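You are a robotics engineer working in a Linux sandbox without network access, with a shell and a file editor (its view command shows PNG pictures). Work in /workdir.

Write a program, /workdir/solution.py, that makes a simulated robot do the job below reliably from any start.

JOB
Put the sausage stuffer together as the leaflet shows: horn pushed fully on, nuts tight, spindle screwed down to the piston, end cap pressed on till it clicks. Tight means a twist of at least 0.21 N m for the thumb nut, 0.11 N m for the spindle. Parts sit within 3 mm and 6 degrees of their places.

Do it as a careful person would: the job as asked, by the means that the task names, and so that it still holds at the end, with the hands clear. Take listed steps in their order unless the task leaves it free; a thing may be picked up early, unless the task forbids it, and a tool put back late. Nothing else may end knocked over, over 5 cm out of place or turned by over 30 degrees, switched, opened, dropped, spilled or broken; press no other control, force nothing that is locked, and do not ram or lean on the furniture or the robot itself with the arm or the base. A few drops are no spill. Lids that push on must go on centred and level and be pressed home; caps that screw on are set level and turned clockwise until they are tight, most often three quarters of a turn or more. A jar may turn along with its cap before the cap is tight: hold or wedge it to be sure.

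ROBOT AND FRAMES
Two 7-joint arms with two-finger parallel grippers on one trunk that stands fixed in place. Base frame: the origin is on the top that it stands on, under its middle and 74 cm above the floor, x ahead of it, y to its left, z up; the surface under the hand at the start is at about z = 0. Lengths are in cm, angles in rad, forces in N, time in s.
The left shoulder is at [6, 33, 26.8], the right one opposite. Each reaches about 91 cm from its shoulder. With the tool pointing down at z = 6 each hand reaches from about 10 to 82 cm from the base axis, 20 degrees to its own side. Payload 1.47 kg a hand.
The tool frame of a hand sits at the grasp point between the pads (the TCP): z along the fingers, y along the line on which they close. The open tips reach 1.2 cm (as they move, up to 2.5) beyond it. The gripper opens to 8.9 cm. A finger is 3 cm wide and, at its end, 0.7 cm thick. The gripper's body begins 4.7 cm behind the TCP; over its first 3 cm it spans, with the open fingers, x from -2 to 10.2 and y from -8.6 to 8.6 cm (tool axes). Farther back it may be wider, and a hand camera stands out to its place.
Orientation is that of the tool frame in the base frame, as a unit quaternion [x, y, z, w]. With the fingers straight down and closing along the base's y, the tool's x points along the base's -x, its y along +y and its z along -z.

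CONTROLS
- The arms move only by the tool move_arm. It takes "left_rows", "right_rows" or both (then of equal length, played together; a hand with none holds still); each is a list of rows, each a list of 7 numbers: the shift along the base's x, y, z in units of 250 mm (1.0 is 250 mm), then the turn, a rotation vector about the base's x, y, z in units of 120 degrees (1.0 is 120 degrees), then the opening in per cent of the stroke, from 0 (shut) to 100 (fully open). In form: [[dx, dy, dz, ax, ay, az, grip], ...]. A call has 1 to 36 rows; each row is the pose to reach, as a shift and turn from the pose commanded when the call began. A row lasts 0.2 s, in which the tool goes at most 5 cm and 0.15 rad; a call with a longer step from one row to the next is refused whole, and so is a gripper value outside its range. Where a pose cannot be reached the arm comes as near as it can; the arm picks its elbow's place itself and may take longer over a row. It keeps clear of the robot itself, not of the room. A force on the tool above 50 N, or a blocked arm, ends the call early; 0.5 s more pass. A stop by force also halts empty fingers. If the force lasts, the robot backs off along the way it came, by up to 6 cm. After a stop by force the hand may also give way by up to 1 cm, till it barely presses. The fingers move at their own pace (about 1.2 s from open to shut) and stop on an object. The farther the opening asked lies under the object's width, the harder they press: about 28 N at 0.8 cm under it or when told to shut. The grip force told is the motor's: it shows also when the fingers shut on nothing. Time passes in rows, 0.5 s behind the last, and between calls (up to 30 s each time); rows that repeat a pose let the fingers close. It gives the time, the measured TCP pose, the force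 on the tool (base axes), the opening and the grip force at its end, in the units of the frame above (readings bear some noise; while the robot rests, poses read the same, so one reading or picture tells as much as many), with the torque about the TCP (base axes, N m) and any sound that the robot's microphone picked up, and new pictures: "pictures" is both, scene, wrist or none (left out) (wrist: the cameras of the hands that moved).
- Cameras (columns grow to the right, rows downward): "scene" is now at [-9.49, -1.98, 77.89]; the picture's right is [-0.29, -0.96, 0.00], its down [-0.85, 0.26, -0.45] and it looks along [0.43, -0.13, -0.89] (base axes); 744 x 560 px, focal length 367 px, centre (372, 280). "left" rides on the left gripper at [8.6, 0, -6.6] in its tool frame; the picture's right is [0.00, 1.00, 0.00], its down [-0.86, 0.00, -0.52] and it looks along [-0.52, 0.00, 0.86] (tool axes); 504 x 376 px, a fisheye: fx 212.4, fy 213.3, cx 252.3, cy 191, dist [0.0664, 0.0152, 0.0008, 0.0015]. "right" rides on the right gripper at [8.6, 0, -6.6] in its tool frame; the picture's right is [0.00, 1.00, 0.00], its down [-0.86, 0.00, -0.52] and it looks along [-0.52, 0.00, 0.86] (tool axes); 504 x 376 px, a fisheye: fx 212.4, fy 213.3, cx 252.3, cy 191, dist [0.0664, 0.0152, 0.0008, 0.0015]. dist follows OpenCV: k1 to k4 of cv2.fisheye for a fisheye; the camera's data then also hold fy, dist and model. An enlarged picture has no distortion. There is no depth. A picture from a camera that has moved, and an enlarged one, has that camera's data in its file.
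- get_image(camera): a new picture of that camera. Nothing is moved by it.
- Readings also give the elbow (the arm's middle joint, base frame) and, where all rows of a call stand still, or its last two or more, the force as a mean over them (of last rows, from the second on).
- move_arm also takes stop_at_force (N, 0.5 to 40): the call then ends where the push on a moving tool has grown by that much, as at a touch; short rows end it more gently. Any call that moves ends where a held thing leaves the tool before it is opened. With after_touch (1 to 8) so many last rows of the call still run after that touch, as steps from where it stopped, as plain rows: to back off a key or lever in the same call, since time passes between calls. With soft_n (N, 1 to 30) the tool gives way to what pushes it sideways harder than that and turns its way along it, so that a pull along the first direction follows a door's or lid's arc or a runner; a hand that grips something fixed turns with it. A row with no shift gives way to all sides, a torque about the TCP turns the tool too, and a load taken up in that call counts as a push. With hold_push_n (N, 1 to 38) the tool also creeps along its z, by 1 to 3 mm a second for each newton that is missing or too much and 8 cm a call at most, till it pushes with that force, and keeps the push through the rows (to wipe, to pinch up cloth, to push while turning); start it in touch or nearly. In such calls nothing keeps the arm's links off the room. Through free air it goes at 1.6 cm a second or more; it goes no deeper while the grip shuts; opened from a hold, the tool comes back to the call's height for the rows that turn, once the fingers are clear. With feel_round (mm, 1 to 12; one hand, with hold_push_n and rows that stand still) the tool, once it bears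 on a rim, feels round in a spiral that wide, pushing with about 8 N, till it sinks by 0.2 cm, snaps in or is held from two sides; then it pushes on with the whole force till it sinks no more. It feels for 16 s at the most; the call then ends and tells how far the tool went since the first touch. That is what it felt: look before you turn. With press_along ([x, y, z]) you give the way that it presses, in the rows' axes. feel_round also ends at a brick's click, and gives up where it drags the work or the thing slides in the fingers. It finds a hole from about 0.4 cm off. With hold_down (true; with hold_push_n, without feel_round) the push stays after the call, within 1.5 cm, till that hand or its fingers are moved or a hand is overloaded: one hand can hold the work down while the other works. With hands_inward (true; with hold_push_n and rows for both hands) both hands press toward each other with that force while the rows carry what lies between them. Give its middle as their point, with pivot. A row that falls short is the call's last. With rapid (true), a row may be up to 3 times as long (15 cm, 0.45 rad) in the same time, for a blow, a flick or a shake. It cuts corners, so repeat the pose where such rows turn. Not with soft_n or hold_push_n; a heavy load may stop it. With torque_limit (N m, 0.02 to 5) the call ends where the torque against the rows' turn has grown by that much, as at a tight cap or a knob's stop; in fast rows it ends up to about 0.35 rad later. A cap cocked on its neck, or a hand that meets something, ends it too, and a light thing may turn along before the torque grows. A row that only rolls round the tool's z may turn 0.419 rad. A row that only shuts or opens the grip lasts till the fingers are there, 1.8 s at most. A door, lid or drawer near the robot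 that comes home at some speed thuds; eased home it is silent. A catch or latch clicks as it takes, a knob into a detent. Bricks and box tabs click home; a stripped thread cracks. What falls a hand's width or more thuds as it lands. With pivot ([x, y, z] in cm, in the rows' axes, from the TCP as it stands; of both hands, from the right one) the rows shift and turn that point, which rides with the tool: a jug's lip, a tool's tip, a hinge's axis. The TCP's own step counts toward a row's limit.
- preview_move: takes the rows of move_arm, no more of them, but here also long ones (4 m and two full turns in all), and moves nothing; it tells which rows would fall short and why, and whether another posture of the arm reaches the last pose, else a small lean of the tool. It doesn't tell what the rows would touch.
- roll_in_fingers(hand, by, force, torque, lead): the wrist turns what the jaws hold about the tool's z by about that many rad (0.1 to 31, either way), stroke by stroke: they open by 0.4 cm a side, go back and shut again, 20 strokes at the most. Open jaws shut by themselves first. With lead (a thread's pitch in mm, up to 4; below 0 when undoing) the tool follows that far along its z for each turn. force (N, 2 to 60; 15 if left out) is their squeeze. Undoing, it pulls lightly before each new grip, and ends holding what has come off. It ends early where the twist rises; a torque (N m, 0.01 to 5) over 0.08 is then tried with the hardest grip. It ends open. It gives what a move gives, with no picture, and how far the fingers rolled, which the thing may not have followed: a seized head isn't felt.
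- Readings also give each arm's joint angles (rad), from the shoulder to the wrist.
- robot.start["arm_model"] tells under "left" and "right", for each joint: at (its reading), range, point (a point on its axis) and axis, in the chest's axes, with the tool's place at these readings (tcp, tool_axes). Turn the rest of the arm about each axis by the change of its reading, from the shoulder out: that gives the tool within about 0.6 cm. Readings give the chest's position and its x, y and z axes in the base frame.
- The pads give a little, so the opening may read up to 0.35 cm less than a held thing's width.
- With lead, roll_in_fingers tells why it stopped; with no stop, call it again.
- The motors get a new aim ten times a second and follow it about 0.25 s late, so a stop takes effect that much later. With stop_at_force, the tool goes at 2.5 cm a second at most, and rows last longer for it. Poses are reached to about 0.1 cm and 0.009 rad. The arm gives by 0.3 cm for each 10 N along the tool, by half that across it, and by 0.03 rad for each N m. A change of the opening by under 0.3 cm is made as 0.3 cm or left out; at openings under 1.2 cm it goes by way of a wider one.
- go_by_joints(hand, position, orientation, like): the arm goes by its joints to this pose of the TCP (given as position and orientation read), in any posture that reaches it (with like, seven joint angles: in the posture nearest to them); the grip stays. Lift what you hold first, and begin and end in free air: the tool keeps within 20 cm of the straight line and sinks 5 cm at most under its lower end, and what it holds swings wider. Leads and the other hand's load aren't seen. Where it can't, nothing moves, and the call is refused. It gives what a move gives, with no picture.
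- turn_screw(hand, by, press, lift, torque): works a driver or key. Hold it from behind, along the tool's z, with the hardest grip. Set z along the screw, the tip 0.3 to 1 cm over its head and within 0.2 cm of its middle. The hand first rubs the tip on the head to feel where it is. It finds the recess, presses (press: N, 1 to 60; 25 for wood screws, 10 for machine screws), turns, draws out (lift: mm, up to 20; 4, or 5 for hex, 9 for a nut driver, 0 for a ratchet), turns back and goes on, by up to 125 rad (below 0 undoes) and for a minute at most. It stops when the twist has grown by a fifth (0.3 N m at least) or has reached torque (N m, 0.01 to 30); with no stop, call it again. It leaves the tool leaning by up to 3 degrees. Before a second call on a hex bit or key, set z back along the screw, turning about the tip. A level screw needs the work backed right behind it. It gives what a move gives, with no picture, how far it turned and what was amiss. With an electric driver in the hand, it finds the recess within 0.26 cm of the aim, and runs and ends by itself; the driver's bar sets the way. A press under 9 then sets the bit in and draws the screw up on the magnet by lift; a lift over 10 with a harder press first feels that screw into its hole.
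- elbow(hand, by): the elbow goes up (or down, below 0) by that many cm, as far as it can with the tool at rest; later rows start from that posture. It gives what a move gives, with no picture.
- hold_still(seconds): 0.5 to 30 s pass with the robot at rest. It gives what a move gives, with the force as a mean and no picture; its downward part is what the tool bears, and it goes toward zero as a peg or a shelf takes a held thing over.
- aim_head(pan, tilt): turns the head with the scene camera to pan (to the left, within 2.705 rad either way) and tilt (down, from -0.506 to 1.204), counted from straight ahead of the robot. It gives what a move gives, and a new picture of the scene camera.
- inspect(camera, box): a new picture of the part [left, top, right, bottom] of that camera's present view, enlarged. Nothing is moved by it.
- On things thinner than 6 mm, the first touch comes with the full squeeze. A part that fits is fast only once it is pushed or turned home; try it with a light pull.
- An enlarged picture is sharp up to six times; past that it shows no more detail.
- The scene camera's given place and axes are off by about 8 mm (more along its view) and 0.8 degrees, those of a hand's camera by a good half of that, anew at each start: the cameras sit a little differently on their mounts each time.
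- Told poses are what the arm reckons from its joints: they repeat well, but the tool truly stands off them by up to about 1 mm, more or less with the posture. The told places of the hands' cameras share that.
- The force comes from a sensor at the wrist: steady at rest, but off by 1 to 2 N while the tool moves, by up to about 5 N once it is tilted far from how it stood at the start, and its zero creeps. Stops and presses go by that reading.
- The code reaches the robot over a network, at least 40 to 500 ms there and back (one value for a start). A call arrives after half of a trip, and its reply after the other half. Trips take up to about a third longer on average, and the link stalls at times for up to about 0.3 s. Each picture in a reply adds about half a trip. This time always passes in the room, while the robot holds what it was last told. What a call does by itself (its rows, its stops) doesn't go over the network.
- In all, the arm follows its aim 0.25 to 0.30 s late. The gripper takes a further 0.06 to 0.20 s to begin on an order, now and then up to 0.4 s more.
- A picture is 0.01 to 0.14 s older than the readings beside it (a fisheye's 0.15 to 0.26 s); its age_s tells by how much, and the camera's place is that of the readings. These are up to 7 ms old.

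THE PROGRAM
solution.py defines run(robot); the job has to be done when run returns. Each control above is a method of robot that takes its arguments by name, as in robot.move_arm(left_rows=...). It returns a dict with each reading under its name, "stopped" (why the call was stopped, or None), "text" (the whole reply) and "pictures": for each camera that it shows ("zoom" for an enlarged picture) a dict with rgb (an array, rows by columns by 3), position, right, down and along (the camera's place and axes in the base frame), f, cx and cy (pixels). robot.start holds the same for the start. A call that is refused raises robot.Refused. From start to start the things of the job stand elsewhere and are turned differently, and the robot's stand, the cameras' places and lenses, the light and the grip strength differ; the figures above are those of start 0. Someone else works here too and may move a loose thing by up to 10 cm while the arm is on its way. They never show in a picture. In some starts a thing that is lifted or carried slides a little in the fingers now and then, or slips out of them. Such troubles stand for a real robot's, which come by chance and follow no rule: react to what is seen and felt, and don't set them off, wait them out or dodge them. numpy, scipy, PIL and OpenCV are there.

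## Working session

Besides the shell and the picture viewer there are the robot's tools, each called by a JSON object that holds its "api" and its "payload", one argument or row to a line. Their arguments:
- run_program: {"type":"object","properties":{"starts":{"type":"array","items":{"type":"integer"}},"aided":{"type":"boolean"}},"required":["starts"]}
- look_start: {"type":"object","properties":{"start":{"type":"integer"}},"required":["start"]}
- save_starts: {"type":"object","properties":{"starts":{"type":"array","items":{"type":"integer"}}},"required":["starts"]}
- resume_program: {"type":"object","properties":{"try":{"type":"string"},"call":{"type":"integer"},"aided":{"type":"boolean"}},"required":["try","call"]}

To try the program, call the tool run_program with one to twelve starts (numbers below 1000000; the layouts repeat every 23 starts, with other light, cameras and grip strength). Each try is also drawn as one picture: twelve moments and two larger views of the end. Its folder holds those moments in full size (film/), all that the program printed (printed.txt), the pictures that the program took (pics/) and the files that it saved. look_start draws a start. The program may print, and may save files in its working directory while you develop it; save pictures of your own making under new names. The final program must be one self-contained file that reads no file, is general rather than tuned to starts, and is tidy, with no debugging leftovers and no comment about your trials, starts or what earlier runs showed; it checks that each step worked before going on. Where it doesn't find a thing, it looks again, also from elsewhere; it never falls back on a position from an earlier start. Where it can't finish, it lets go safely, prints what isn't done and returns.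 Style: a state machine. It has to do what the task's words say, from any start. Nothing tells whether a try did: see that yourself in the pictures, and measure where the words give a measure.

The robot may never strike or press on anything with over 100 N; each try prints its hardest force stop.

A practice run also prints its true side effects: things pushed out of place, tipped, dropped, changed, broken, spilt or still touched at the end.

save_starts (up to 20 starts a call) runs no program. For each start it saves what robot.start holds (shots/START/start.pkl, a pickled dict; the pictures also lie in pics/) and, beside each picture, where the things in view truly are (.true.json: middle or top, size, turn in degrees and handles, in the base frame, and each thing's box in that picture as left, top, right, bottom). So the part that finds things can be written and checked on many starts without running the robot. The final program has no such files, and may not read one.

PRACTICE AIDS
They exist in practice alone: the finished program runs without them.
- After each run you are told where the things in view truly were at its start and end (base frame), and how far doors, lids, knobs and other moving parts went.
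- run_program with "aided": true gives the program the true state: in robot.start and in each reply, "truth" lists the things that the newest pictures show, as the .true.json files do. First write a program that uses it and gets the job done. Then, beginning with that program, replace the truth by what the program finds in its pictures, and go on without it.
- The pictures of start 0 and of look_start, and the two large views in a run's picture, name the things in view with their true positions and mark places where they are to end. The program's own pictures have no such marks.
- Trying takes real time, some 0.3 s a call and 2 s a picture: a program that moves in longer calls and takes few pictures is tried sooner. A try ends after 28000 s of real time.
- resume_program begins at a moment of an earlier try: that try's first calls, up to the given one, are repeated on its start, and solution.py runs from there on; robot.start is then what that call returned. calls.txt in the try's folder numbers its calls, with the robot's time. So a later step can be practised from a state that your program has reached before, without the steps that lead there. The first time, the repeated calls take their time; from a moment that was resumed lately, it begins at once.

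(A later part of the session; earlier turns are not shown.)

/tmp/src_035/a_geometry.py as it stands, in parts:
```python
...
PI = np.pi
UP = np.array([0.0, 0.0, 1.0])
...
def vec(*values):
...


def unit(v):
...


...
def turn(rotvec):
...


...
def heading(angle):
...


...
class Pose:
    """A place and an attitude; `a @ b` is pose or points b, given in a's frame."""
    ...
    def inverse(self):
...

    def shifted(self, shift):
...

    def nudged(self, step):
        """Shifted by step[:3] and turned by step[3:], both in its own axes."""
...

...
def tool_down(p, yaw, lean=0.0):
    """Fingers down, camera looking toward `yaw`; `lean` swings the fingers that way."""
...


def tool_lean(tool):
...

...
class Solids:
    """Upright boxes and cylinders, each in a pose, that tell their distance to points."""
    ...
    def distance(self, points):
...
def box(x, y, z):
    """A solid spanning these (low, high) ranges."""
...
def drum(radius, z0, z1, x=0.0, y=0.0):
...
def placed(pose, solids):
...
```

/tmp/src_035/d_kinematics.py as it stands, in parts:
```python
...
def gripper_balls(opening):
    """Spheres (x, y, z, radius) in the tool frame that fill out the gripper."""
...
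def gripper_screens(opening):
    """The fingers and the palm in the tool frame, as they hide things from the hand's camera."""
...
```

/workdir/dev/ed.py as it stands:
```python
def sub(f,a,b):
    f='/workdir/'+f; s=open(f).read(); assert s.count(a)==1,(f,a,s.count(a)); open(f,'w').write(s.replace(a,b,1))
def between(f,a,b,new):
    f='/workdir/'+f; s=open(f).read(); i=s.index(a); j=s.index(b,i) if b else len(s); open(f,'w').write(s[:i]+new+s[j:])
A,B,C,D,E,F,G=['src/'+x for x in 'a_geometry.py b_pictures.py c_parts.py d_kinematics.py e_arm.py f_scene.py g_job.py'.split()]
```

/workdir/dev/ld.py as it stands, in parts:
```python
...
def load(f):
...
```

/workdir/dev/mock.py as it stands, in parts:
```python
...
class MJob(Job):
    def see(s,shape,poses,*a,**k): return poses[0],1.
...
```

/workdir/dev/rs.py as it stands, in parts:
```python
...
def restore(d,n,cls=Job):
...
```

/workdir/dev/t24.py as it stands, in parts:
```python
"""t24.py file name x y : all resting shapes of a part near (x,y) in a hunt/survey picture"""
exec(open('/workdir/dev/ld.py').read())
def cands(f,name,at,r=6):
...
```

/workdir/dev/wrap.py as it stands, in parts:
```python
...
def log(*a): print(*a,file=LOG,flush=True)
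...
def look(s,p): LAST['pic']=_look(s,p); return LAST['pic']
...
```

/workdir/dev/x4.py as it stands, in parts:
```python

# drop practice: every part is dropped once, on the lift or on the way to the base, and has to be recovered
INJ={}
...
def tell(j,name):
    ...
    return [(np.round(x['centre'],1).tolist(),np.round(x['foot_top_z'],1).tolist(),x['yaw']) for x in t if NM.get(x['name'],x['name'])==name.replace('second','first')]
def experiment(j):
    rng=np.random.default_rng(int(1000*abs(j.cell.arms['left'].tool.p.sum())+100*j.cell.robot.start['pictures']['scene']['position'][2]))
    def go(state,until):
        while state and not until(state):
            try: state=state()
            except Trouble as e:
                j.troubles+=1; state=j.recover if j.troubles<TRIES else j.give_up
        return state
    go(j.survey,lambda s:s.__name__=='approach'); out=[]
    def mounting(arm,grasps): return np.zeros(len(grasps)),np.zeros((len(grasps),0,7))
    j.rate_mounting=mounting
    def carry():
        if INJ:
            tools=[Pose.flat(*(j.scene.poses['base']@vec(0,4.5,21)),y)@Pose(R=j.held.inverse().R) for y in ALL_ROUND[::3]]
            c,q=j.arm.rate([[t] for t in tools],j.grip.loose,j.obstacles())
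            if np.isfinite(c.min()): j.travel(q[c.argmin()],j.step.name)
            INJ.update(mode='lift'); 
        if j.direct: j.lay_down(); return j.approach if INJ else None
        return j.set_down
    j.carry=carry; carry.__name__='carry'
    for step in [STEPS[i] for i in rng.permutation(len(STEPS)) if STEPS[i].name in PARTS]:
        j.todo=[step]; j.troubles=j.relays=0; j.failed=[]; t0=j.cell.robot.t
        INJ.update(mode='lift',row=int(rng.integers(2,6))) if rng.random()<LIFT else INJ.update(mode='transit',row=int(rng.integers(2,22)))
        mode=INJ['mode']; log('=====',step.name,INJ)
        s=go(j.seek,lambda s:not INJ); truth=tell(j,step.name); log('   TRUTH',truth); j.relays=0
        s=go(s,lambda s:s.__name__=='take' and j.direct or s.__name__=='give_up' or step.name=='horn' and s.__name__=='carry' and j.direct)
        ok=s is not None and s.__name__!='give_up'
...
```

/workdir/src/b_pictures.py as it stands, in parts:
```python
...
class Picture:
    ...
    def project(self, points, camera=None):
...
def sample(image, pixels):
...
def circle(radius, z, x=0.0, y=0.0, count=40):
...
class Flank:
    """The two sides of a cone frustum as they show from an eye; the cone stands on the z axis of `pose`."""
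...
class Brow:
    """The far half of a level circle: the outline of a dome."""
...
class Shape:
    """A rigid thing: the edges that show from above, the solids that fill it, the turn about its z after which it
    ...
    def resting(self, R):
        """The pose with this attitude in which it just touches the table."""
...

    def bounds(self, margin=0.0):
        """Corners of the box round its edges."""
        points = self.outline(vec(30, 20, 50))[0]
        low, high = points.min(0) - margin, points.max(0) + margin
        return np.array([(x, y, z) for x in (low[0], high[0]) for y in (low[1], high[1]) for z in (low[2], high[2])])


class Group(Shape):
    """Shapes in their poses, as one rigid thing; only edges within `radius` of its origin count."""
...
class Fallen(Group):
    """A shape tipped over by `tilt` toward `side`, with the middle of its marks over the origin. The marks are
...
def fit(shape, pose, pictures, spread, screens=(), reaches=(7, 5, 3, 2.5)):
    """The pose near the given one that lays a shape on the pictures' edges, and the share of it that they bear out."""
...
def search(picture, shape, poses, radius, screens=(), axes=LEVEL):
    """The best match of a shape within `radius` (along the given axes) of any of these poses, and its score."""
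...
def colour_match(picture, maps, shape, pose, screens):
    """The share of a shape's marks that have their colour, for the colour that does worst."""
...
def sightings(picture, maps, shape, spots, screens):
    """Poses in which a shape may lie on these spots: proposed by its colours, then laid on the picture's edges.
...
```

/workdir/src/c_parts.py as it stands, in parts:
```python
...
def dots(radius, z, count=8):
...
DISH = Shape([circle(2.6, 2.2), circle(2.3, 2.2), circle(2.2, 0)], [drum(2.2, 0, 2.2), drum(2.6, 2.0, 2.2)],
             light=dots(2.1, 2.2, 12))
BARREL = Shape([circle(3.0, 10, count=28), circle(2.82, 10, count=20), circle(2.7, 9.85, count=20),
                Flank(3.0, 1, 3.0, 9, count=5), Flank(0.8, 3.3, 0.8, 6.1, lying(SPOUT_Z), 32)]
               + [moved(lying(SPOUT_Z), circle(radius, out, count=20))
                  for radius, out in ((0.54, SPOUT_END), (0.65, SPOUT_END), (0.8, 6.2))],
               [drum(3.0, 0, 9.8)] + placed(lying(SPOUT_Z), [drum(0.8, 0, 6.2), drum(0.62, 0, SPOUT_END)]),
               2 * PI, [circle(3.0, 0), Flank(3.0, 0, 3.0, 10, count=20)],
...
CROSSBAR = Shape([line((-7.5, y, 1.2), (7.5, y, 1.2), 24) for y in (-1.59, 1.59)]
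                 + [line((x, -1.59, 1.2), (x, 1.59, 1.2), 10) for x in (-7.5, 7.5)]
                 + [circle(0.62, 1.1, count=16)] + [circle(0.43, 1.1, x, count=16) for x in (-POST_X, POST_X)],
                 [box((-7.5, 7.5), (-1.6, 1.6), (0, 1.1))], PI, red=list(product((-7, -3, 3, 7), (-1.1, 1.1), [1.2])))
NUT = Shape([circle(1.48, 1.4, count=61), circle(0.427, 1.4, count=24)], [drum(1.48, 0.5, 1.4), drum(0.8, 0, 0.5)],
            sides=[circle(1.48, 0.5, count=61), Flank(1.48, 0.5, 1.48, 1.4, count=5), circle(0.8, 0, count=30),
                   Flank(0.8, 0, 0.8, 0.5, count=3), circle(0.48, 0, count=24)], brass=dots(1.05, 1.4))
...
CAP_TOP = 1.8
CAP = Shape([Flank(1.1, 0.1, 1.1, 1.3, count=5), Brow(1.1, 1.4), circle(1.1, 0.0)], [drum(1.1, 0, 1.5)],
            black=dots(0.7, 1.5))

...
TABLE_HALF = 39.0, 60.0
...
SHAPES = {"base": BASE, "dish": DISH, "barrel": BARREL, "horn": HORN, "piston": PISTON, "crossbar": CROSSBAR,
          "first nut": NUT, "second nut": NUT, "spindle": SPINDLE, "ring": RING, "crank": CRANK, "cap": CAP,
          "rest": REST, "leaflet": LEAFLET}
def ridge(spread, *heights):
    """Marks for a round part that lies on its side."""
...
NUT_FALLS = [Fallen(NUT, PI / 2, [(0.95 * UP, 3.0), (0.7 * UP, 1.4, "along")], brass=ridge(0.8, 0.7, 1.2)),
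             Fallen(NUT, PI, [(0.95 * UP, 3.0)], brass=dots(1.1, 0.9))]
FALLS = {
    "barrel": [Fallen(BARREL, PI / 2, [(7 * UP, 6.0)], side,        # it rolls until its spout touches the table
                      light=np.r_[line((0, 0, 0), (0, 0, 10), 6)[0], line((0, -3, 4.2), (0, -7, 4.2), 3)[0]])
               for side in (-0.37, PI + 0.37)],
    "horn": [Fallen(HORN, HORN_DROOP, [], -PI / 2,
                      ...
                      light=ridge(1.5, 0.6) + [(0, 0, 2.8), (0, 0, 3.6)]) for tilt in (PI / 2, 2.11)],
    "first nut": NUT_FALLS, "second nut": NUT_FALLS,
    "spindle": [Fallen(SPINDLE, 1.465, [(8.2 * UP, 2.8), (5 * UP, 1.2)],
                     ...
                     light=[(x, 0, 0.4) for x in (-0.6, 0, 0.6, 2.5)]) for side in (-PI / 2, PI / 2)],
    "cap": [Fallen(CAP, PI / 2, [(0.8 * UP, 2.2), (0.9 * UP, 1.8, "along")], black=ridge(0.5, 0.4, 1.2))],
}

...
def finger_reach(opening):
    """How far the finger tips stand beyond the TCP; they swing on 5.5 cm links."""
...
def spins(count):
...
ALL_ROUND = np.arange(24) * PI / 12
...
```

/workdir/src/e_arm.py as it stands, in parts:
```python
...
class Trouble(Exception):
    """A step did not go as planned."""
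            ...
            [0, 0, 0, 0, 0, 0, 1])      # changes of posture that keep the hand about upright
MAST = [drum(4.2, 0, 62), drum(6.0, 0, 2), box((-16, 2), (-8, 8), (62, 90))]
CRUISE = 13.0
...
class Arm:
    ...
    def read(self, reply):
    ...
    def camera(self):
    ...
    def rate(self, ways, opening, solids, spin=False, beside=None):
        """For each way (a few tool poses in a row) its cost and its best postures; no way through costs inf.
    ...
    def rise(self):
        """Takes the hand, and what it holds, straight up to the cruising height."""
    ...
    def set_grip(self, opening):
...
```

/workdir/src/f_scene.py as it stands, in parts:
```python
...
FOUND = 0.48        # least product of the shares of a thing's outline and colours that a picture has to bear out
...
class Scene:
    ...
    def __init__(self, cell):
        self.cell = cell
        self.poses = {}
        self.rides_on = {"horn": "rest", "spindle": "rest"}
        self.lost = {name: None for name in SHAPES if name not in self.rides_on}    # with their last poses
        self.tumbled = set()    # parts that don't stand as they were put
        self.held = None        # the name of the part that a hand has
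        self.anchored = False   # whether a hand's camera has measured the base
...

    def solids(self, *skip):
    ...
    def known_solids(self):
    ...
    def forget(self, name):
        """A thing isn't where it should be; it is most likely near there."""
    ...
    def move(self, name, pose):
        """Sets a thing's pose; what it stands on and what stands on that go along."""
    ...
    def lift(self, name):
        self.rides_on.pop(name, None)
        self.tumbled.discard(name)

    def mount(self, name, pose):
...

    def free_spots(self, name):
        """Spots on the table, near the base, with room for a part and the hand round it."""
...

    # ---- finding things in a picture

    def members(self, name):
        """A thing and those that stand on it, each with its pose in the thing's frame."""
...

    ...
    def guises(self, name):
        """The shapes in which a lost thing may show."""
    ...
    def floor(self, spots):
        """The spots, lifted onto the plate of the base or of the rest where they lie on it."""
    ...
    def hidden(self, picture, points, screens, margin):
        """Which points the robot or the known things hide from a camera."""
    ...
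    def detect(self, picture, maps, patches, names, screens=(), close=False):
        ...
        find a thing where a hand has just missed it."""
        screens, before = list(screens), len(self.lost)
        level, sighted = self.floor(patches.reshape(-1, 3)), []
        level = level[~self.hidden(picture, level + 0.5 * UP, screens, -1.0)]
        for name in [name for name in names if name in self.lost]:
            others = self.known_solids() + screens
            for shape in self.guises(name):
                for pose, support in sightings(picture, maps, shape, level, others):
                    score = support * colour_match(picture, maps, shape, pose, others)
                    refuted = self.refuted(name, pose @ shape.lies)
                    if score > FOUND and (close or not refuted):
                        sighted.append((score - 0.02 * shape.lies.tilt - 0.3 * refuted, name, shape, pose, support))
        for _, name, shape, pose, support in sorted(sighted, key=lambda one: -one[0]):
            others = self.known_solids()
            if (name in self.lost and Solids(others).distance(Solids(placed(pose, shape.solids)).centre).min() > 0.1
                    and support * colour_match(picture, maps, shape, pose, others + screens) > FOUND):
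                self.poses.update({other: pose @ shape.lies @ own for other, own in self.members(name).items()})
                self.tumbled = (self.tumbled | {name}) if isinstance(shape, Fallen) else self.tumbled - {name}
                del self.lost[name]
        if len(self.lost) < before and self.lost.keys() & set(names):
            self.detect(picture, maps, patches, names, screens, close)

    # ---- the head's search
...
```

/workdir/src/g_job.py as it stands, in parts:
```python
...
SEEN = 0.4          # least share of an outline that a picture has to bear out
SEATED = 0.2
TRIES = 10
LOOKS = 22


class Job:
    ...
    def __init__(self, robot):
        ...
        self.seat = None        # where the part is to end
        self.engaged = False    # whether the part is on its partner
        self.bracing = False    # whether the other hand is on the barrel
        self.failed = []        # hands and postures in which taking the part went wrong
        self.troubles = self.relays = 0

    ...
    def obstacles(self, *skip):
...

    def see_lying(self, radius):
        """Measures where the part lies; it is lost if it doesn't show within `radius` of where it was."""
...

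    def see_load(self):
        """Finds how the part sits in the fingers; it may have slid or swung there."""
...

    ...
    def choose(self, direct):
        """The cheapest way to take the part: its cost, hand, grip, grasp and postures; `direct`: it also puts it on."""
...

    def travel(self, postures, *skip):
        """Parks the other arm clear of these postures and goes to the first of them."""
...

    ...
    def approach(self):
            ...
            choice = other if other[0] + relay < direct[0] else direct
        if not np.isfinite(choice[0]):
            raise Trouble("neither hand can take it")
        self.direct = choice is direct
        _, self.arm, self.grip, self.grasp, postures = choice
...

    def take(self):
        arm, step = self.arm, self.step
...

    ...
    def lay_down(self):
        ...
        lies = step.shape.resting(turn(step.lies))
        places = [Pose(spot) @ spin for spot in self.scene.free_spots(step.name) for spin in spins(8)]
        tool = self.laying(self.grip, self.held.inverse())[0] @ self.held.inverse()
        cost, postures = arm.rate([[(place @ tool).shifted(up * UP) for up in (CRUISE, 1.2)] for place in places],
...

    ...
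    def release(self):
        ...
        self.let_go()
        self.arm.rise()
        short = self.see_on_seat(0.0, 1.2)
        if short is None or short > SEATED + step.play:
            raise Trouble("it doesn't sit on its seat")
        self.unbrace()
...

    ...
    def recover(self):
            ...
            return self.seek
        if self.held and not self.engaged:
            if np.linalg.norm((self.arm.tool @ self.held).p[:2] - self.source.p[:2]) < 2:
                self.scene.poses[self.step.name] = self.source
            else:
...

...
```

View /workdir/pics/s.png

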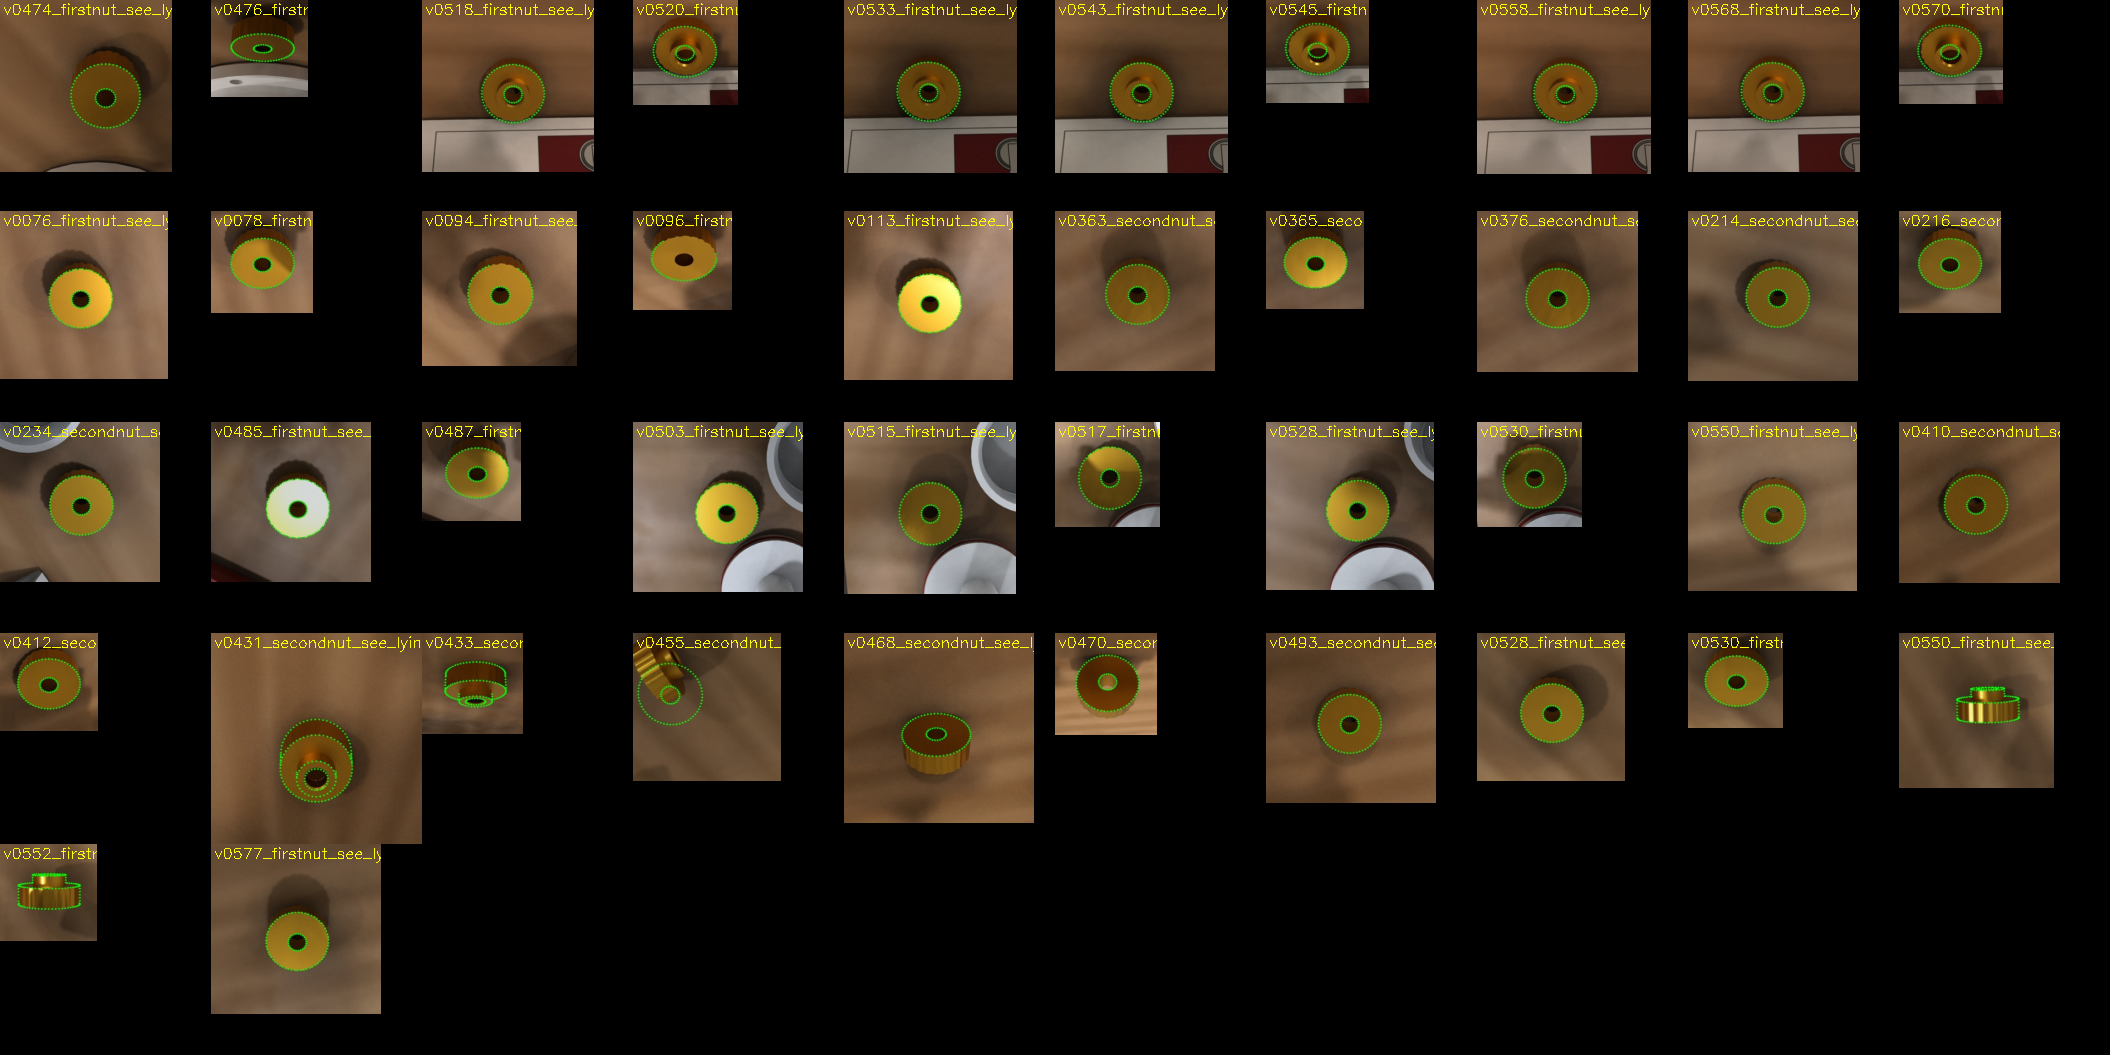

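```bash
cd /workdir && cat > dev/t25.py <<'E'
exec(open('/workdir/dev/ld.py').read())
import re
rows=[]
for f in sorted(glob.glob('/workdir/runs/03[457]*/v*_see_lying.jpg')):
    if 'nut' not in f and 'cap' not in f: continue
    s=load(re.sub(r'v(\d+)_.*',r'p\1.pkl',f)); name=s['step']; pic=s['pic']; sh=SHAPES[name]
    P=s['pose']@Pose(R=s['poses'][name].R); scr=placed(s['tool'],gripper_screens(s['opening']))
    H=1.4 if 'nut' in name else 1.7
    tw=P@Pose(H*UP,turn(vec(0,PI,0)))
    if 'nut' in name:
        out=[]
        for Q in (P,tw):
            g=Group([(sh,Pose(R=Q.R))]); a=search(pic,g,[Pose(Q.p)],.6,scr)[0]; out.append(fit(g,a,[pic],(.5,.5,.05,.05,.05,0),scr)[1])
        rows.append((name[-3:],out[0]-out[1],f[-45:-14],np.round(out,2),round(P.tilt,1)))
    else:
        F=min((P,tw),key=lambda Q:Q.R[:,2]@(pic.camera.p-Q.p))
        m,a=(np.median(sample(pic.smooth,pic.project(F@circle(r,0,count=16)[0])).mean(1)) for r in (.15,.75))
        rows.append(('cap',m/a,f[-45:-14],np.round([m,a]),round(P.tilt,1)))
for k in ('nut','cap'):
    r=sorted([x for x in rows if x[0]==k],key=lambda x:x[1]); print(k,len(r),np.percentile([x[1] for x in r],[25,50,75]).round(2))
    for x in r[:16 if k=='nut' else 8]: print(round(x[1],2),*x[2:])
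E
OMP_NUM_THREADS=1 python dev/t25.py
```

```text
nut 115 [0.53 0.57 0.61]
-0.18 uns/035_start143/v0520_firstnut [0.56 0.74] 0.0
-0.17 uns/035_start143/v0570_firstnut [0.58 0.75] 0.0
-0.15 uns/035_start143/v0545_firstnut [0.6  0.75] 0.0
-0.12 uns/035_start143/v0568_firstnut [0.52 0.64] 0.0
-0.11 uns/035_start143/v0518_firstnut [0.54 0.65] 0.0
-0.1 uns/035_start143/v0558_firstnut [0.54 0.64] 0.0
-0.05 ns/037_start102/v0455_secondnut [0.12 0.17] 0.0
-0.04 uns/035_start141/v0406_firstnut [0.03 0.07] 0.0
-0.04 uns/035_start143/v0543_firstnut [0.61 0.64] 0.0
-0.03 uns/035_start143/v0533_firstnut [0.61 0.64] 0.0
0.05 ns/035_start137/v0389_secondnut [0.19 0.14] 1.6
0.15 uns/037_start102/v0550_firstnut [0.63 0.48] 1.6
0.16 uns/037_start102/v0552_firstnut [0.66 0.5 ] 1.6
0.18 ns/037_start102/v0431_secondnut [0.59 0.41] 3.1
0.26 ns/037_start102/v0468_secondnut [0.82 0.55] 1.6
0.34 ns/037_start102/v0470_secondnut [0.93 0.59] 1.6
cap 40 [0.98 1.07 1.2 ]
0.12 dir/runs/037_start102/v0290_cap [ 4. 36.] 0.0
0.22 dir/runs/037_start102/v0265_cap [ 3. 13.] 1.6
0.82 dir/runs/034_start127/v0491_cap [33. 41.] 0.0
0.89 dir/runs/037_start102/v0240_cap [25. 28.] 0.0
0.92 dir/runs/034_start124/v0474_cap [37. 40.] 0.0
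0.92 dir/runs/037_start100/v0119_cap [54. 59.] 0.0
0.93 dir/runs/037_start102/v0251_cap [30. 32.] 0.0
0.95 dir/runs/035_start136/v0498_cap [76. 80.] 0.0
```

```bash
cd /workdir && cp -r src /tmp/src_037 && python - <<'E'
exec(open('dev/ed.py').read())
# --- parts
sub(C,'''CAP = Shape([Flank(1.1, 0.1, 1.1, 1.3, count=5), Brow(1.1, 1.4), circle(1.1, 0.0)], [drum(1.1, 0, 1.5)],
            black=dots(0.7, 1.5))''','''CAP = Shape([Flank(1.1, 0.1, 1.1, 1.3, count=5), Brow(1.1, 1.4), circle(1.1, 0.0)], [drum(1.1, 0, 1.5)],
            sides=[circle(1.1, 1.4), circle(0.42, 0, count=16)], black=dots(0.7, 1.5))''')
sub(C,'''FALLS = {
''','''FALLS = {
    "dish": [Fallen(DISH, 1.4, [(1.1 * UP, 4.4), (1.1 * UP, 2.2, "along")], light=ridge(1.2, 0.4, 1.6)),
             Fallen(DISH, PI, [(1.1 * UP, 4.4)], light=dots(1.7, 0))],
''')
sub(C,'''    "first nut": NUT_FALLS,''','''    "crossbar": [Fallen(CROSSBAR, PI / 2, [(vec(x, 0, 0.6), 1.2, "along") for x in (0, -3.5, 3.5)], PI / 2,
                        red=[(x, 0, 0.6) for x in (-7, -4, -1.5, 1.5, 4, 7)])],
    "first nut": NUT_FALLS,''')
sub(C,'''black=ridge(0.5, 0.4, 1.2))],
}''','''black=ridge(0.5, 0.4, 1.2)),
            Fallen(CAP, PI, [(0.8 * UP, 2.2)], black=dots(0.7, 0.5))],
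}''')
sub(C,'[Fallen(BARREL, PI / 2, [(7 * UP, 6.0)], side,        # it rolls until its spout touches the table','[Fallen(BARREL, PI / 2, [(7 * UP, 6.0), (8.5 * UP, 6.0)], side,    # it rolls till its spout touches down')
sub(B,'''    def bounds(self, margin=0.0):''','''    def turned_over(self, pose):
        """The pose in which it takes the same place end over end."""
        return pose @ Pose(2 * self.bounds()[:, 2].mean() * UP, turn(vec(0, PI, 0)))

    def bounds(self, margin=0.0):''')
sub(E,'box((-16, 2), (-8, 8), (62, 90))]','box((-16, 2), (-8, 8), (62, 90)), box((-60, 0), (-3, 3), (0, 62))]')
# --- scene
sub(F,'''        self.tumbled = set()    # parts that don't stand as they were put''','''        self.tumbled = set()    # parts that have fallen, and may lie any way''')
sub(F,'''        self.rides_on.pop(name, None)
        self.tumbled.discard(name)
''','''        self.rides_on.pop(name, None)
''')
between(F,'    def free_spots(self, name):','    # ---- finding things','''    def free_places(self, name, lies):
        """Places on the table, near the base, with room for a part that lies like this and for the hand round it."""
        cell, turns = self.cell, spins(8)
        spots, outline = cell.spots, lies @ SHAPES[name].outline(vec(30, 20, 50))[0][::5] * vec(1, 1, 0)
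        points = spots[:, None, None] + np.array([spin @ outline for spin in turns])
        room = np.minimum(Solids(self.solids(name)).distance(points + UP), cell.room.distance(points) - 10).min(2)
        edge = np.min(TABLE_HALF - np.abs(cell.table.inverse() @ points)[..., :2], (2, 3))
        reach = np.array([np.linalg.norm(spots - arm.chain.foot, axis=1) for arm in cell.arms.values()])
        cost = np.linalg.norm(spots - self.poses["base"].p, axis=1) + 5 * np.maximum(np.abs(reach - 44) - 19, 0).sum(0)
        cost = np.where((room > 2) & (edge > 4), cost[:, None] + 5 * np.maximum(7 - room, 0), np.inf).ravel()
        best = np.argsort(cost)[:min(96, np.isfinite(cost).sum())]
        if not len(best):
            raise Trouble("the table has no free spot")
        return [Pose(spots[i // len(turns)]) @ turns[i % len(turns)] for i in best]

''')
between(F,'''        screens, before = list(screens), len(self.lost)''','''        if len(self.lost) < before and''','''        screens, before = list(screens), len(self.lost)
        level, sighted = self.floor(patches.reshape(-1, 3)), []
        level = level[~self.hidden(picture, level + 0.5 * UP, screens, -1.0)]
        for name in [name for name in names if name in self.lost]:
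            others = self.known_solids() + screens
            least = FOUND - 0.02 * min(self.looks, 9) * (close and name in self.tumbled)    # it may lie askew
            for shape in self.guises(name):
                for pose, support in sightings(picture, maps, shape, level, others):
                    score = support * colour_match(picture, maps, shape, pose, others)
                    refuted = self.refuted(name, pose @ shape.lies)
                    if score > least and (close or not refuted):
                        sighted.append((score - 0.02 * shape.lies.tilt - 0.3 * refuted, name, shape, pose, least / support))
        for _, name, shape, pose, least in sorted(sighted, key=lambda one: -one[0]):
            others = self.known_solids()
            gaps = Solids(others).distance(pose @ shape.outline(50 * UP)[0])
            if (name in self.lost and Solids(others).distance(Solids(placed(pose, shape.solids)).centre).min() > 0.1
                    and np.percentile(gaps, 10) > -0.3 and colour_match(picture, maps, shape, pose, others + screens) > least):
                self.poses.update({other: pose @ shape.lies @ own for other, own in self.members(name).items()})
                self.tumbled |= {name} if shape.lies.tilt > 1 else set()
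                del self.lost[name]
''')
# --- job
between(G,'    def see_lying(self, radius):','    def see_load(self):','''    def see_near(self, pose, radius, askew=False):
        """Looks for the part near a pose; `askew`: it may also rest or lean on something."""
        step = self.step
        middle, turning = Pose(pose @ step.shape.bounds().mean(0)), bool(step.shape.period) or pose.tilt > 0.2
        if askew:
            nudges = [vec(0, 0, z, *tilt, 0) for z in (0, 0.7, 1.4) for tilt in 0.3 * np.r_[[(0, 0)], np.eye(2), -np.eye(2)]]
            give = 0.5, 0.15, 0.15
        else:
            nudges = [vec(0, 0, 0, 0, 0, 0.03 * radius * k) for k in (0, -1, 1, -2, 2, -3, 3)[:7 if turning else 1]]
            give = vec(0.05, 0.05, 0.05) * (step.name in self.scene.tumbled)
        own = middle.inverse() @ pose
        found, support = self.see(Group([(step.shape, own)]), [middle.nudged(nudge) for nudge in nudges], [step.name],
                                  (0.5, 0.5, *give, 0.1 * turning), radius)
        return found @ own, support

    def cap_is_reversed(self, pose):
        """Whether the cap's hole shows at the wrong end, or fails to show at the right one."""
        facing = pose.R[:, 2] @ unit(self.arm.camera.p - pose.p)
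        end = CAP.turned_over(pose) if facing > 0 else pose
        picture = self.arm.look(end @ dots(1.5, 0))
        middle, rim = (np.median(sample(picture.smooth, picture.project(end @ dots(radius, 0, 16)))) for radius in (0.15, 0.75))
        return facing > 0 if middle < 0.55 * rim else facing < -0.7

    def see_lying(self, radius):
        """Measures where the part lies; it is lost if it doesn't show within `radius` of where it was."""
        step, scene = self.step, self.scene
        before, tumbled = scene.poses[step.name], step.name in scene.tumbled
        pose, support = self.see_near(before, radius)
        if tumbled and step.shape is NUT:
            pose, support = max((pose, support), self.see_near(NUT.turned_over(before), radius), key=lambda seen: seen[1])
        if tumbled and support < SEEN + 0.2:
            askew = self.see_near(pose if support > SEEN else before, radius, askew=True)
            pose, support = askew if askew[1] > max(support + 0.15, SEEN + 0.2) else (pose, support)
        if support < SEEN + 0.1:
            scene.forget(step.name)
            raise Trouble("it isn't where it was")
        scene.move(step.name, CAP.turned_over(pose) if tumbled and step.shape is CAP and self.cap_is_reversed(pose) else pose)
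        if scene.poses[step.name].R[:, 2] @ before.R[:, 2] < 0:
            raise Trouble("it lies the other way round")

''')
sub(G,'''        if not np.isfinite(choice[0]):
            raise Trouble("neither hand can take it")
''','''        if (not np.isfinite(choice[0]) or len(self.failed) > 3) and step.name not in self.scene.rides_on:
            return self.shove
        if not np.isfinite(choice[0]):
            raise Trouble("neither hand can take it")
''')
sub(G,'''    def take(self):''','''    def shove(self):
        """Pushes a part that lies too badly to be taken a little way toward free room, with the closed fingers."""
        step, scene = self.step, self.scene
        self.failed = []
        cost, self.arm, ways, postures = self.choose_shove()
        if not np.isfinite(cost):
            raise Trouble("neither hand can get at it")
        self.arm.set_grip(0)
        self.travel(postures)
        if not self.arm.move(ways[1], 1.0, stop_at_force=4)["stopped"]:
            self.arm.move(ways[2], 0.5, stop_at_force=7)
            scene.move(step.name, scene.poses[step.name].shifted(self.arm.tool.p - ways[1].p))
            self.arm.move(self.arm.tool.shifted(unit(ways[1].p - ways[2].p)))
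        scene.tumbled.add(step.name)
        scene.forget(step.name)
        raise Trouble("it had to be pushed clear")

    def take(self):''')
sub(G,'''    def travel(self, postures, *skip):''','''    def choose_shove(self):
        """The cheapest way to push the part toward a free place: its cost, hand, tool poses and postures."""
        step, pose = self.step, self.scene.poses[self.step.name]
        part, things = Solids(placed(pose, step.shape.solids)), self.obstacles(step.name)
        points, balls, backs = pose @ step.shape.outline(vec(30, 20, 50))[0][::3], gripper_balls(0), np.arange(0, 14, 0.5)
        middle = np.r_[points.mean(0)[:2], max(points[:, 2].min(), 0) + 0.4]
        goals = np.array([place.p for place in self.scene.free_places(step.name, Pose(R=pose.R))])
        ways, left = [], []
        for angle in ALL_ROUND:
            way = heading(angle)
            gaps = Solids(things + self.cell.room.items).distance(points + 0.3 * UP + np.arange(SHOVE + 1)[:, None, None] * way)
            for yaw, lean in product(angle + ALL_ROUND[::6], (0, -0.4, 0.4)):
                tool = tool_down(middle + 1.5 * abs(np.sin(lean)) * UP, yaw, lean) @ Pose((0, 0, -finger_reach(0)))
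                clear = (part.distance(tool @ balls[:, :3] - backs[:, None, None] * way) - balls[:, 3]).min(1) > 0.5
                tool = tool.shifted(-backs[clear.argmax()] * way)
                ways.append([tool.shifted(CRUISE * UP), tool, tool.shifted(SHOVE * way)])
                left.append(np.linalg.norm(middle + SHOVE * way - goals, axis=1).min() + 2 * abs(np.cos(yaw - angle))
                            if gaps.min() > min(gaps[0].min(), 0.3) - 0.1 else np.inf)
        best = np.inf, None, None, None
        for arm in self.cell.arms.values():
            cost, postures = arm.rate(ways, 0, things)
            cost += 2 * np.array(left)
            if cost.min() < best[0]:
                best = cost.min(), arm, ways[cost.argmin()], postures[cost.argmin()]
        return best

    def travel(self, postures, *skip):''')
sub(G,'''        cost, self.arm, ways, postures = self.choose_shove()
        if not np.isfinite(cost):
            raise Trouble("neither hand can get at it")
''','''        self.arm, ways, postures = self.choose_shove()
''')
sub(G,'''        best = np.inf, None, None, None
''','''        best = (np.inf,)
''')
sub(G,'''                best = cost.min(), arm, ways[cost.argmin()], postures[cost.argmin()]
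        return best
''','''                best = cost.min(), arm, ways[cost.argmin()], postures[cost.argmin()]
        if not np.isfinite(best[0]):
            raise Trouble("neither hand can get at it")
        return best[1:]
''')
sub(G,"push the part toward a free place: its cost, hand, tool","push the part toward a free place: the hand, its tool")
sub(G,"LOOKS = 22\n","LOOKS = 22\nSHOVE = 6\n")
sub(G,'''        places = [Pose(spot) @ spin for spot in self.scene.free_spots(step.name) for spin in spins(8)]
''','''        places = self.scene.free_places(step.name, lies)
''')
sub(G,'''        if self.held and not self.engaged:
            if np.linalg''','''        if self.held and not self.engaged:
            self.scene.tumbled.add(self.step.name)
            if np.linalg''')
sub(G,'''            self.engaged = False
            self.scene.forget(step.name)
''','''            self.engaged = False
            self.scene.tumbled.add(step.name)
            self.scene.forget(step.name)
''')
E
grep -n "free_spots\|see_lying\|def see" dev/mock.py dev/x4.py | head; cat dev/mock.py | head -80
```

```text
dev/mock.py:47:    def see(s,shape,poses,*a,**k): return poses[0],1.
dev/mock.py:48:    def see_on_seat(s,*a): return 0.
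"""Kinematic mock: checks planning on all layouts.  python dev/mock.py [starts]"""
import sys
for f in ('src/a_geometry','src/b_pictures','src/c_parts','src/d_kinematics','src/e_arm','src/f_scene','src/g_job','dev/devlib'): exec(compile(open(f'/workdir/{f}.py').read(),f,'exec'))
sys.path.insert(0,'/workdir/dev'); from truth import layout
class Mock:
    class Refused(Exception): pass
    def __init__(s,n):
        s.start=pickle.load(open(f'/workdir/shots/{n%23}/start.pkl','rb')); s.r=dict(s.start); s.legs=0; s.t=0
        s.ch={h:Chain(s.start['arm_model'][h],np.array(s.start['chest position']),1 if h=='right' else -1) for h in HANDS}
        s.width=None
        for h in HANDS: s.setq(h,np.array(s.r[f'{h}_joint angles']))
    def setq(s,h,q):
        P=s.ch[h].pose(q); s.r[f'{h}_joint angles']=q; s.r[f'{h}_position']=P.p; s.r[f'{h}_orientation']=Rotation.from_matrix(P.R).as_quat()
    def out(s,**k): return {**s.r,'stopped':None,'text':'',**k}
    def go_by_joints(s,hand,position,like,orientation): s.setq(hand,np.array(like)); s.legs+=1; return s.out()
    def hold_still(s,seconds): return s.out()
    def aim_head(s,**k): return s.out()
    def roll_in_fingers(s,hand,**k): return s.out(stopped='torque')
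    def move_arm(s,left_rows=None,right_rows=None,**o):
        h='left' if left_rows else 'right'; rows=np.array(left_rows or right_rows); ch=s.ch[h]; q=s.r[f'{h}_joint angles'].copy(); P=ch.pose(q)
        d=np.diff(np.r_[np.zeros((1,7)),rows],axis=0); assert len(rows)<=36 and np.linalg.norm(d[:,:3],axis=1).max()<=.2001 and np.linalg.norm(d[:,3:6],axis=1).max()<=.15/2.094
        for r in rows:
            p=P.p+25*r[:3]; R=turn(r[3:6]*2*PI/3)@P.R
            for _ in range(6):
                pts,ax,at,has=[a[0] for a in ch.forward(q[None])]
                q+=np.linalg.pinv(np.c_[np.cross(ax,at-pts),ax].T)@np.r_[p-at,turn_of(R@has.T)]
            if ch.slack(q)<0: print('   LIMIT',h,q.round(2))
        s.setq(h,q); g=rows[-1,6]/100*STROKE; s.r[f'{h}_opening']=max(g,s.width()) if g<s.width() else g; s.r[f'{h}_grip_force']=28*(g<s.width())
        return s.out()
class MScene(Scene):
    def clear_view(s):
        if s.cell.table is None: s.cell.set_table(find_table(Picture(s.cell.robot.start['pictures']['scene'])))
        super().clear_view()
    def overview(s): pass
    def survey(s,p):
        if not s.poses: s.poses=dict(s.truth)
        b=s.cell.body(); feet=[a.chain.foot for a in s.cell.arms.values()]
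        s.lost={k:None for k in s.lost if k not in('base','leaflet') and (not s.anchored or min(np.linalg.norm(s.truth[k].p-f) for f in feet)<20)}
        s.doubt=1e-6+sum(s.nearness(s.truth[k].p,3) for k in s.lost)
    def examine(s,p,scr):
        a=s.looker; px=lens_pixels(a.lens,a.camera.inverse()@np.array([s.truth[k].p for k in s.lost])); 
        for k,u in zip(list(s.lost),px):
            if np.linalg.norm(s.truth[k].p-s.target)<12: print('   hunt',k,a.name,'px',u.round(),'dist',np.linalg.norm(a.camera.p-s.truth[k].p).round(),'hidden',hidden(s.truth[k].p[None]+UP,a.camera.p,scr)); del s.lost[k]
        s.doubt=1e-6+sum(s.nearness(s.truth[k].p,3) for k in s.lost)
    def most_doubtful(s): s.target=super().most_doubtful(); return s.target
class MJob(Job):
    def see(s,shape,poses,*a,**k): return poses[0],1.
    def see_on_seat(s,*a): return 0.
    def calibrate(s):
        global adjust
        adjust=lambda *a:(np.zeros(12),1.); Arm.look=lambda a,p:(setattr(s.scene,'looker',a),type('P',(),{'told':a.camera}))[1]
        return super().calibrate()
    def brace(s):
        try: return super().brace()
        except Trouble as e:
            if 'bear' in str(e): return s.align
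            raise
    def insert(s):
        s.arm.move(s.aim(s.step.travel)); s.engaged=True; return s.screw if s.step.pitch else s.release
    def take(s):
        c=s.rate_taking(s.arm,s.grip,[s.scene.poses[s.step.name]@s.grasp])[0][0]; t=s.scene.poses[s.step.name]@s.grasp; lean=tool_lean(t)
        s.log.append(f"{s.step.name[:6]}:{s.arm.name[0]}"+(f"/{lean:.2f}" if lean>.05 else '')+(f"(c{c-6*lean:.0f})" if c-6*lean>3 else ''))
        if len(s.log)>24: print('LOOP',' '.join(s.log)); return None
        return super().take()
    def carry(s):
        c=s.rate_putting(s.arm,[s.held.inverse()])[0][0]
        if c>4: s.log.append(f'[put c{c:.0f}]')
        return super().carry()
if __name__=='__main__':
  for a in sys.argv[1:] or range(23):
    n=int(a); t0=time.time(); r=Mock(n); j=MJob(r); j.scene=MScene(j.cell); j.log=[]; r.width=lambda:j.grip.width
    j.scene.truth=truth_poses(layout(n))
    if n>=23:
        rng=np.random.default_rng(n)
        for k in rng.permutation([k for k in SHAPES if k not in('base','leaflet','horn','spindle')])[:4]:
            for _ in range(50):
                P=j.scene.truth[k].shifted(heading(rng.uniform(0,7))*rng.uniform(4,10)); j.scene.poses=j.scene.truth; pts=P@SHAPES[k].outline(50*UP)[0]
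                T=find_table(Picture(r.start['pictures']['scene'])) if not hasattr(r,'T') else r.T; r.T=T
                if Solids(j.scene.solids(k,*(('horn','spindle') if k=='rest' else ()))+MAST+[drum(6.3,0,30,6,33),drum(6.3,0,30,6,-33)]).distance(pts).min()>2 and (np.abs(T.inverse()@pts)[:,:2]<vec(*TABLE_HALF)-4).all() and pts[:,0].min()>3: j.scene.move(k,P); break
        j.scene.poses={}
```

```bash
cd /workdir && python - <<'E'
exec(open('dev/ed.py').read())
sub(B,"return pose @ Pose(2 * self.bounds()[:, 2].mean() * UP, turn(vec(0, PI, 0)))","return pose @ self.resting(turn(vec(0, PI, 0)))")
sub(C,"""Brow(1.1, 1.4), circle(1.1, 0.0)], [drum(1.1, 0, 1.5)],
            sides=[circle(1.1, 1.4), circle(0.42, 0, count=16)], black""","""Brow(1.1, 1.4), circle(1.1, 0.0)],
            [drum(1.1, 0, 1.5), drum(0.4, 0, 1.7)], black""")
sub(G,"""        scene.tumbled.add(step.name)
        scene.forget(step.name)
        raise Trouble("it had""","""        self.arm.rise()
        scene.tumbled.add(step.name)
        scene.forget(step.name)
        raise Trouble("it had""")
sub(G,"TRIES = 10","TRIES = 16")
s=open('dev/x4.py').read()
head=s[:s.index('def experiment')].replace('# drop practice: every part is dropped once, on the lift or on the way to the base, and has to be recovered','# the real job, with parts dropped on the lift or in transit')
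open('dev/x5.py','w').write(head+'''def experiment(j):
    rng=np.random.default_rng(int(1000*abs(j.cell.arms['left'].tool.p.sum())+100*j.cell.robot.start['pictures']['scene']['position'][2]))
    state,cur,out,mode=j.survey,None,[],''
    if RESUME: state=getattr(j,pickle.load(open(glob.glob(f'/workdir/runs/{RESUME[0]}*')[0]+f'/ck{RESUME[1]:04d}.pkl','rb'))['state']); cur=j.step; rng.random(RESUME[1])
    while state:
        if len(j.calibrated)==2 and j.todo and j.step is not cur:
            cur=j.step; INJ.clear()
            if rng.random()<DROP: INJ.update(mode='lift',row=int(rng.integers(1,7))) if rng.random()<LIFT else INJ.update(mode='transit',row=int(rng.integers(1,20)))
            log('=====',cur.name,INJ)
        try: state=state()
        except Trouble as e:
            out.append(f'{cur.name[:6] if cur else ""}:{" ".join(str(e).split()[:4])}')
            if str(e)=='dropped': log('   TRUTH',tell(j,cur.name))
            j.troubles+=1; state=j.recover if j.troubles<TRIES else j.give_up
        except Exception:
            import traceback; log(traceback.format_exc()); print('CRASH'); break
    log('=====',' | '.join(out))
DROP=.7; LIFT=.35
''')
E
cat > dev/t26.py <<'E'
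exec(open('/workdir/dev/rs.py').read())
for d,n in (('037_start101',139),('037_start101',641),('037_start102',398+2),('037_start102',335+2),('035_start139',516)):
    n=min((int(f[-8:-4]) for f in glob.glob(f'/workdir/runs/{d}/ck*')),key=lambda k:abs(k-n))
    j=restore(d,n); t=time.time(); print(d,n,j.step.name,j.scene.poses[j.step.name].p.round(1),'choose',j.choose(False)[0])
    try: a,w,q=j.choose_shove(); print('  ',a.name,w[1].p.round(1),w[2].p.round(1),round(tool_lean(w[1]),2),round(time.time()-t,1))
    except Trouble as e: print('  ',e)
j=restore('037_start102',693); t=time.time(); P=j.scene.free_places('crossbar',Pose()); print(len(P),P[0].p,time.time()-t)
E
OMP_NUM_THREADS=1 python dev/t26.py; OMP_NUM_THREADS=1 python dev/mock.py 1 8 | cut -c1-200
```

```text
037_start101 139 barrel [11.4 -1.4  3. ] choose inf
   left [10.1 -8.3  3.2] [15.9 -9.8  3.2] 0.4 2.6
037_start101 641 crank [ 43.8 -15.9   3.1] choose inf
   neither hand can get at it
037_start102 400 horn [52.2  0.4  1.1] choose inf
   neither hand can get at it
037_start102 337 horn [23.6  9.5  2.9] choose 10.76466908688396
   neither hand can get at it
035_start139 516 first nut [46.  -3.4  1.5] choose 17.6595521777661
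   left [49.9 -2.2  2.8] [44.7 -5.2  2.8] 0.0 2.9
96 [42.985  3.227  0.   ] 0.38727378845214844
== 1
   hunt piston right px [246. 132.] dist 42.0 hidden [False]
   hunt first nut right px [262.  48.] dist 41.0 hidden [False]
The stuffer is put together.
   1 dish:r barrel:r horn:r [put cinf] horn:l/0.29 piston:l/0.35 piston:l crossb:r first :l/0.35 first :l second:r spindl:r ring:l/0.80 [put c5] ring:l crank:r cap:r legs 86 cpu 31
== 8
   hunt rest left px [252. 104.] dist 33.0 hidden [False]
The stuffer is put together.
   8 dish:l [put c5] barrel:l horn:r/0.30(c6) [put cinf] horn:l/0.09 [put c4] piston:l crossb:l first :l second:l spindl:r ring:l crank:l cap:l legs 81 cpu 23
```

```bash
cd /workdir && python dev/build.py dev x=dev/x5.py
```

```text
2359 lines
```

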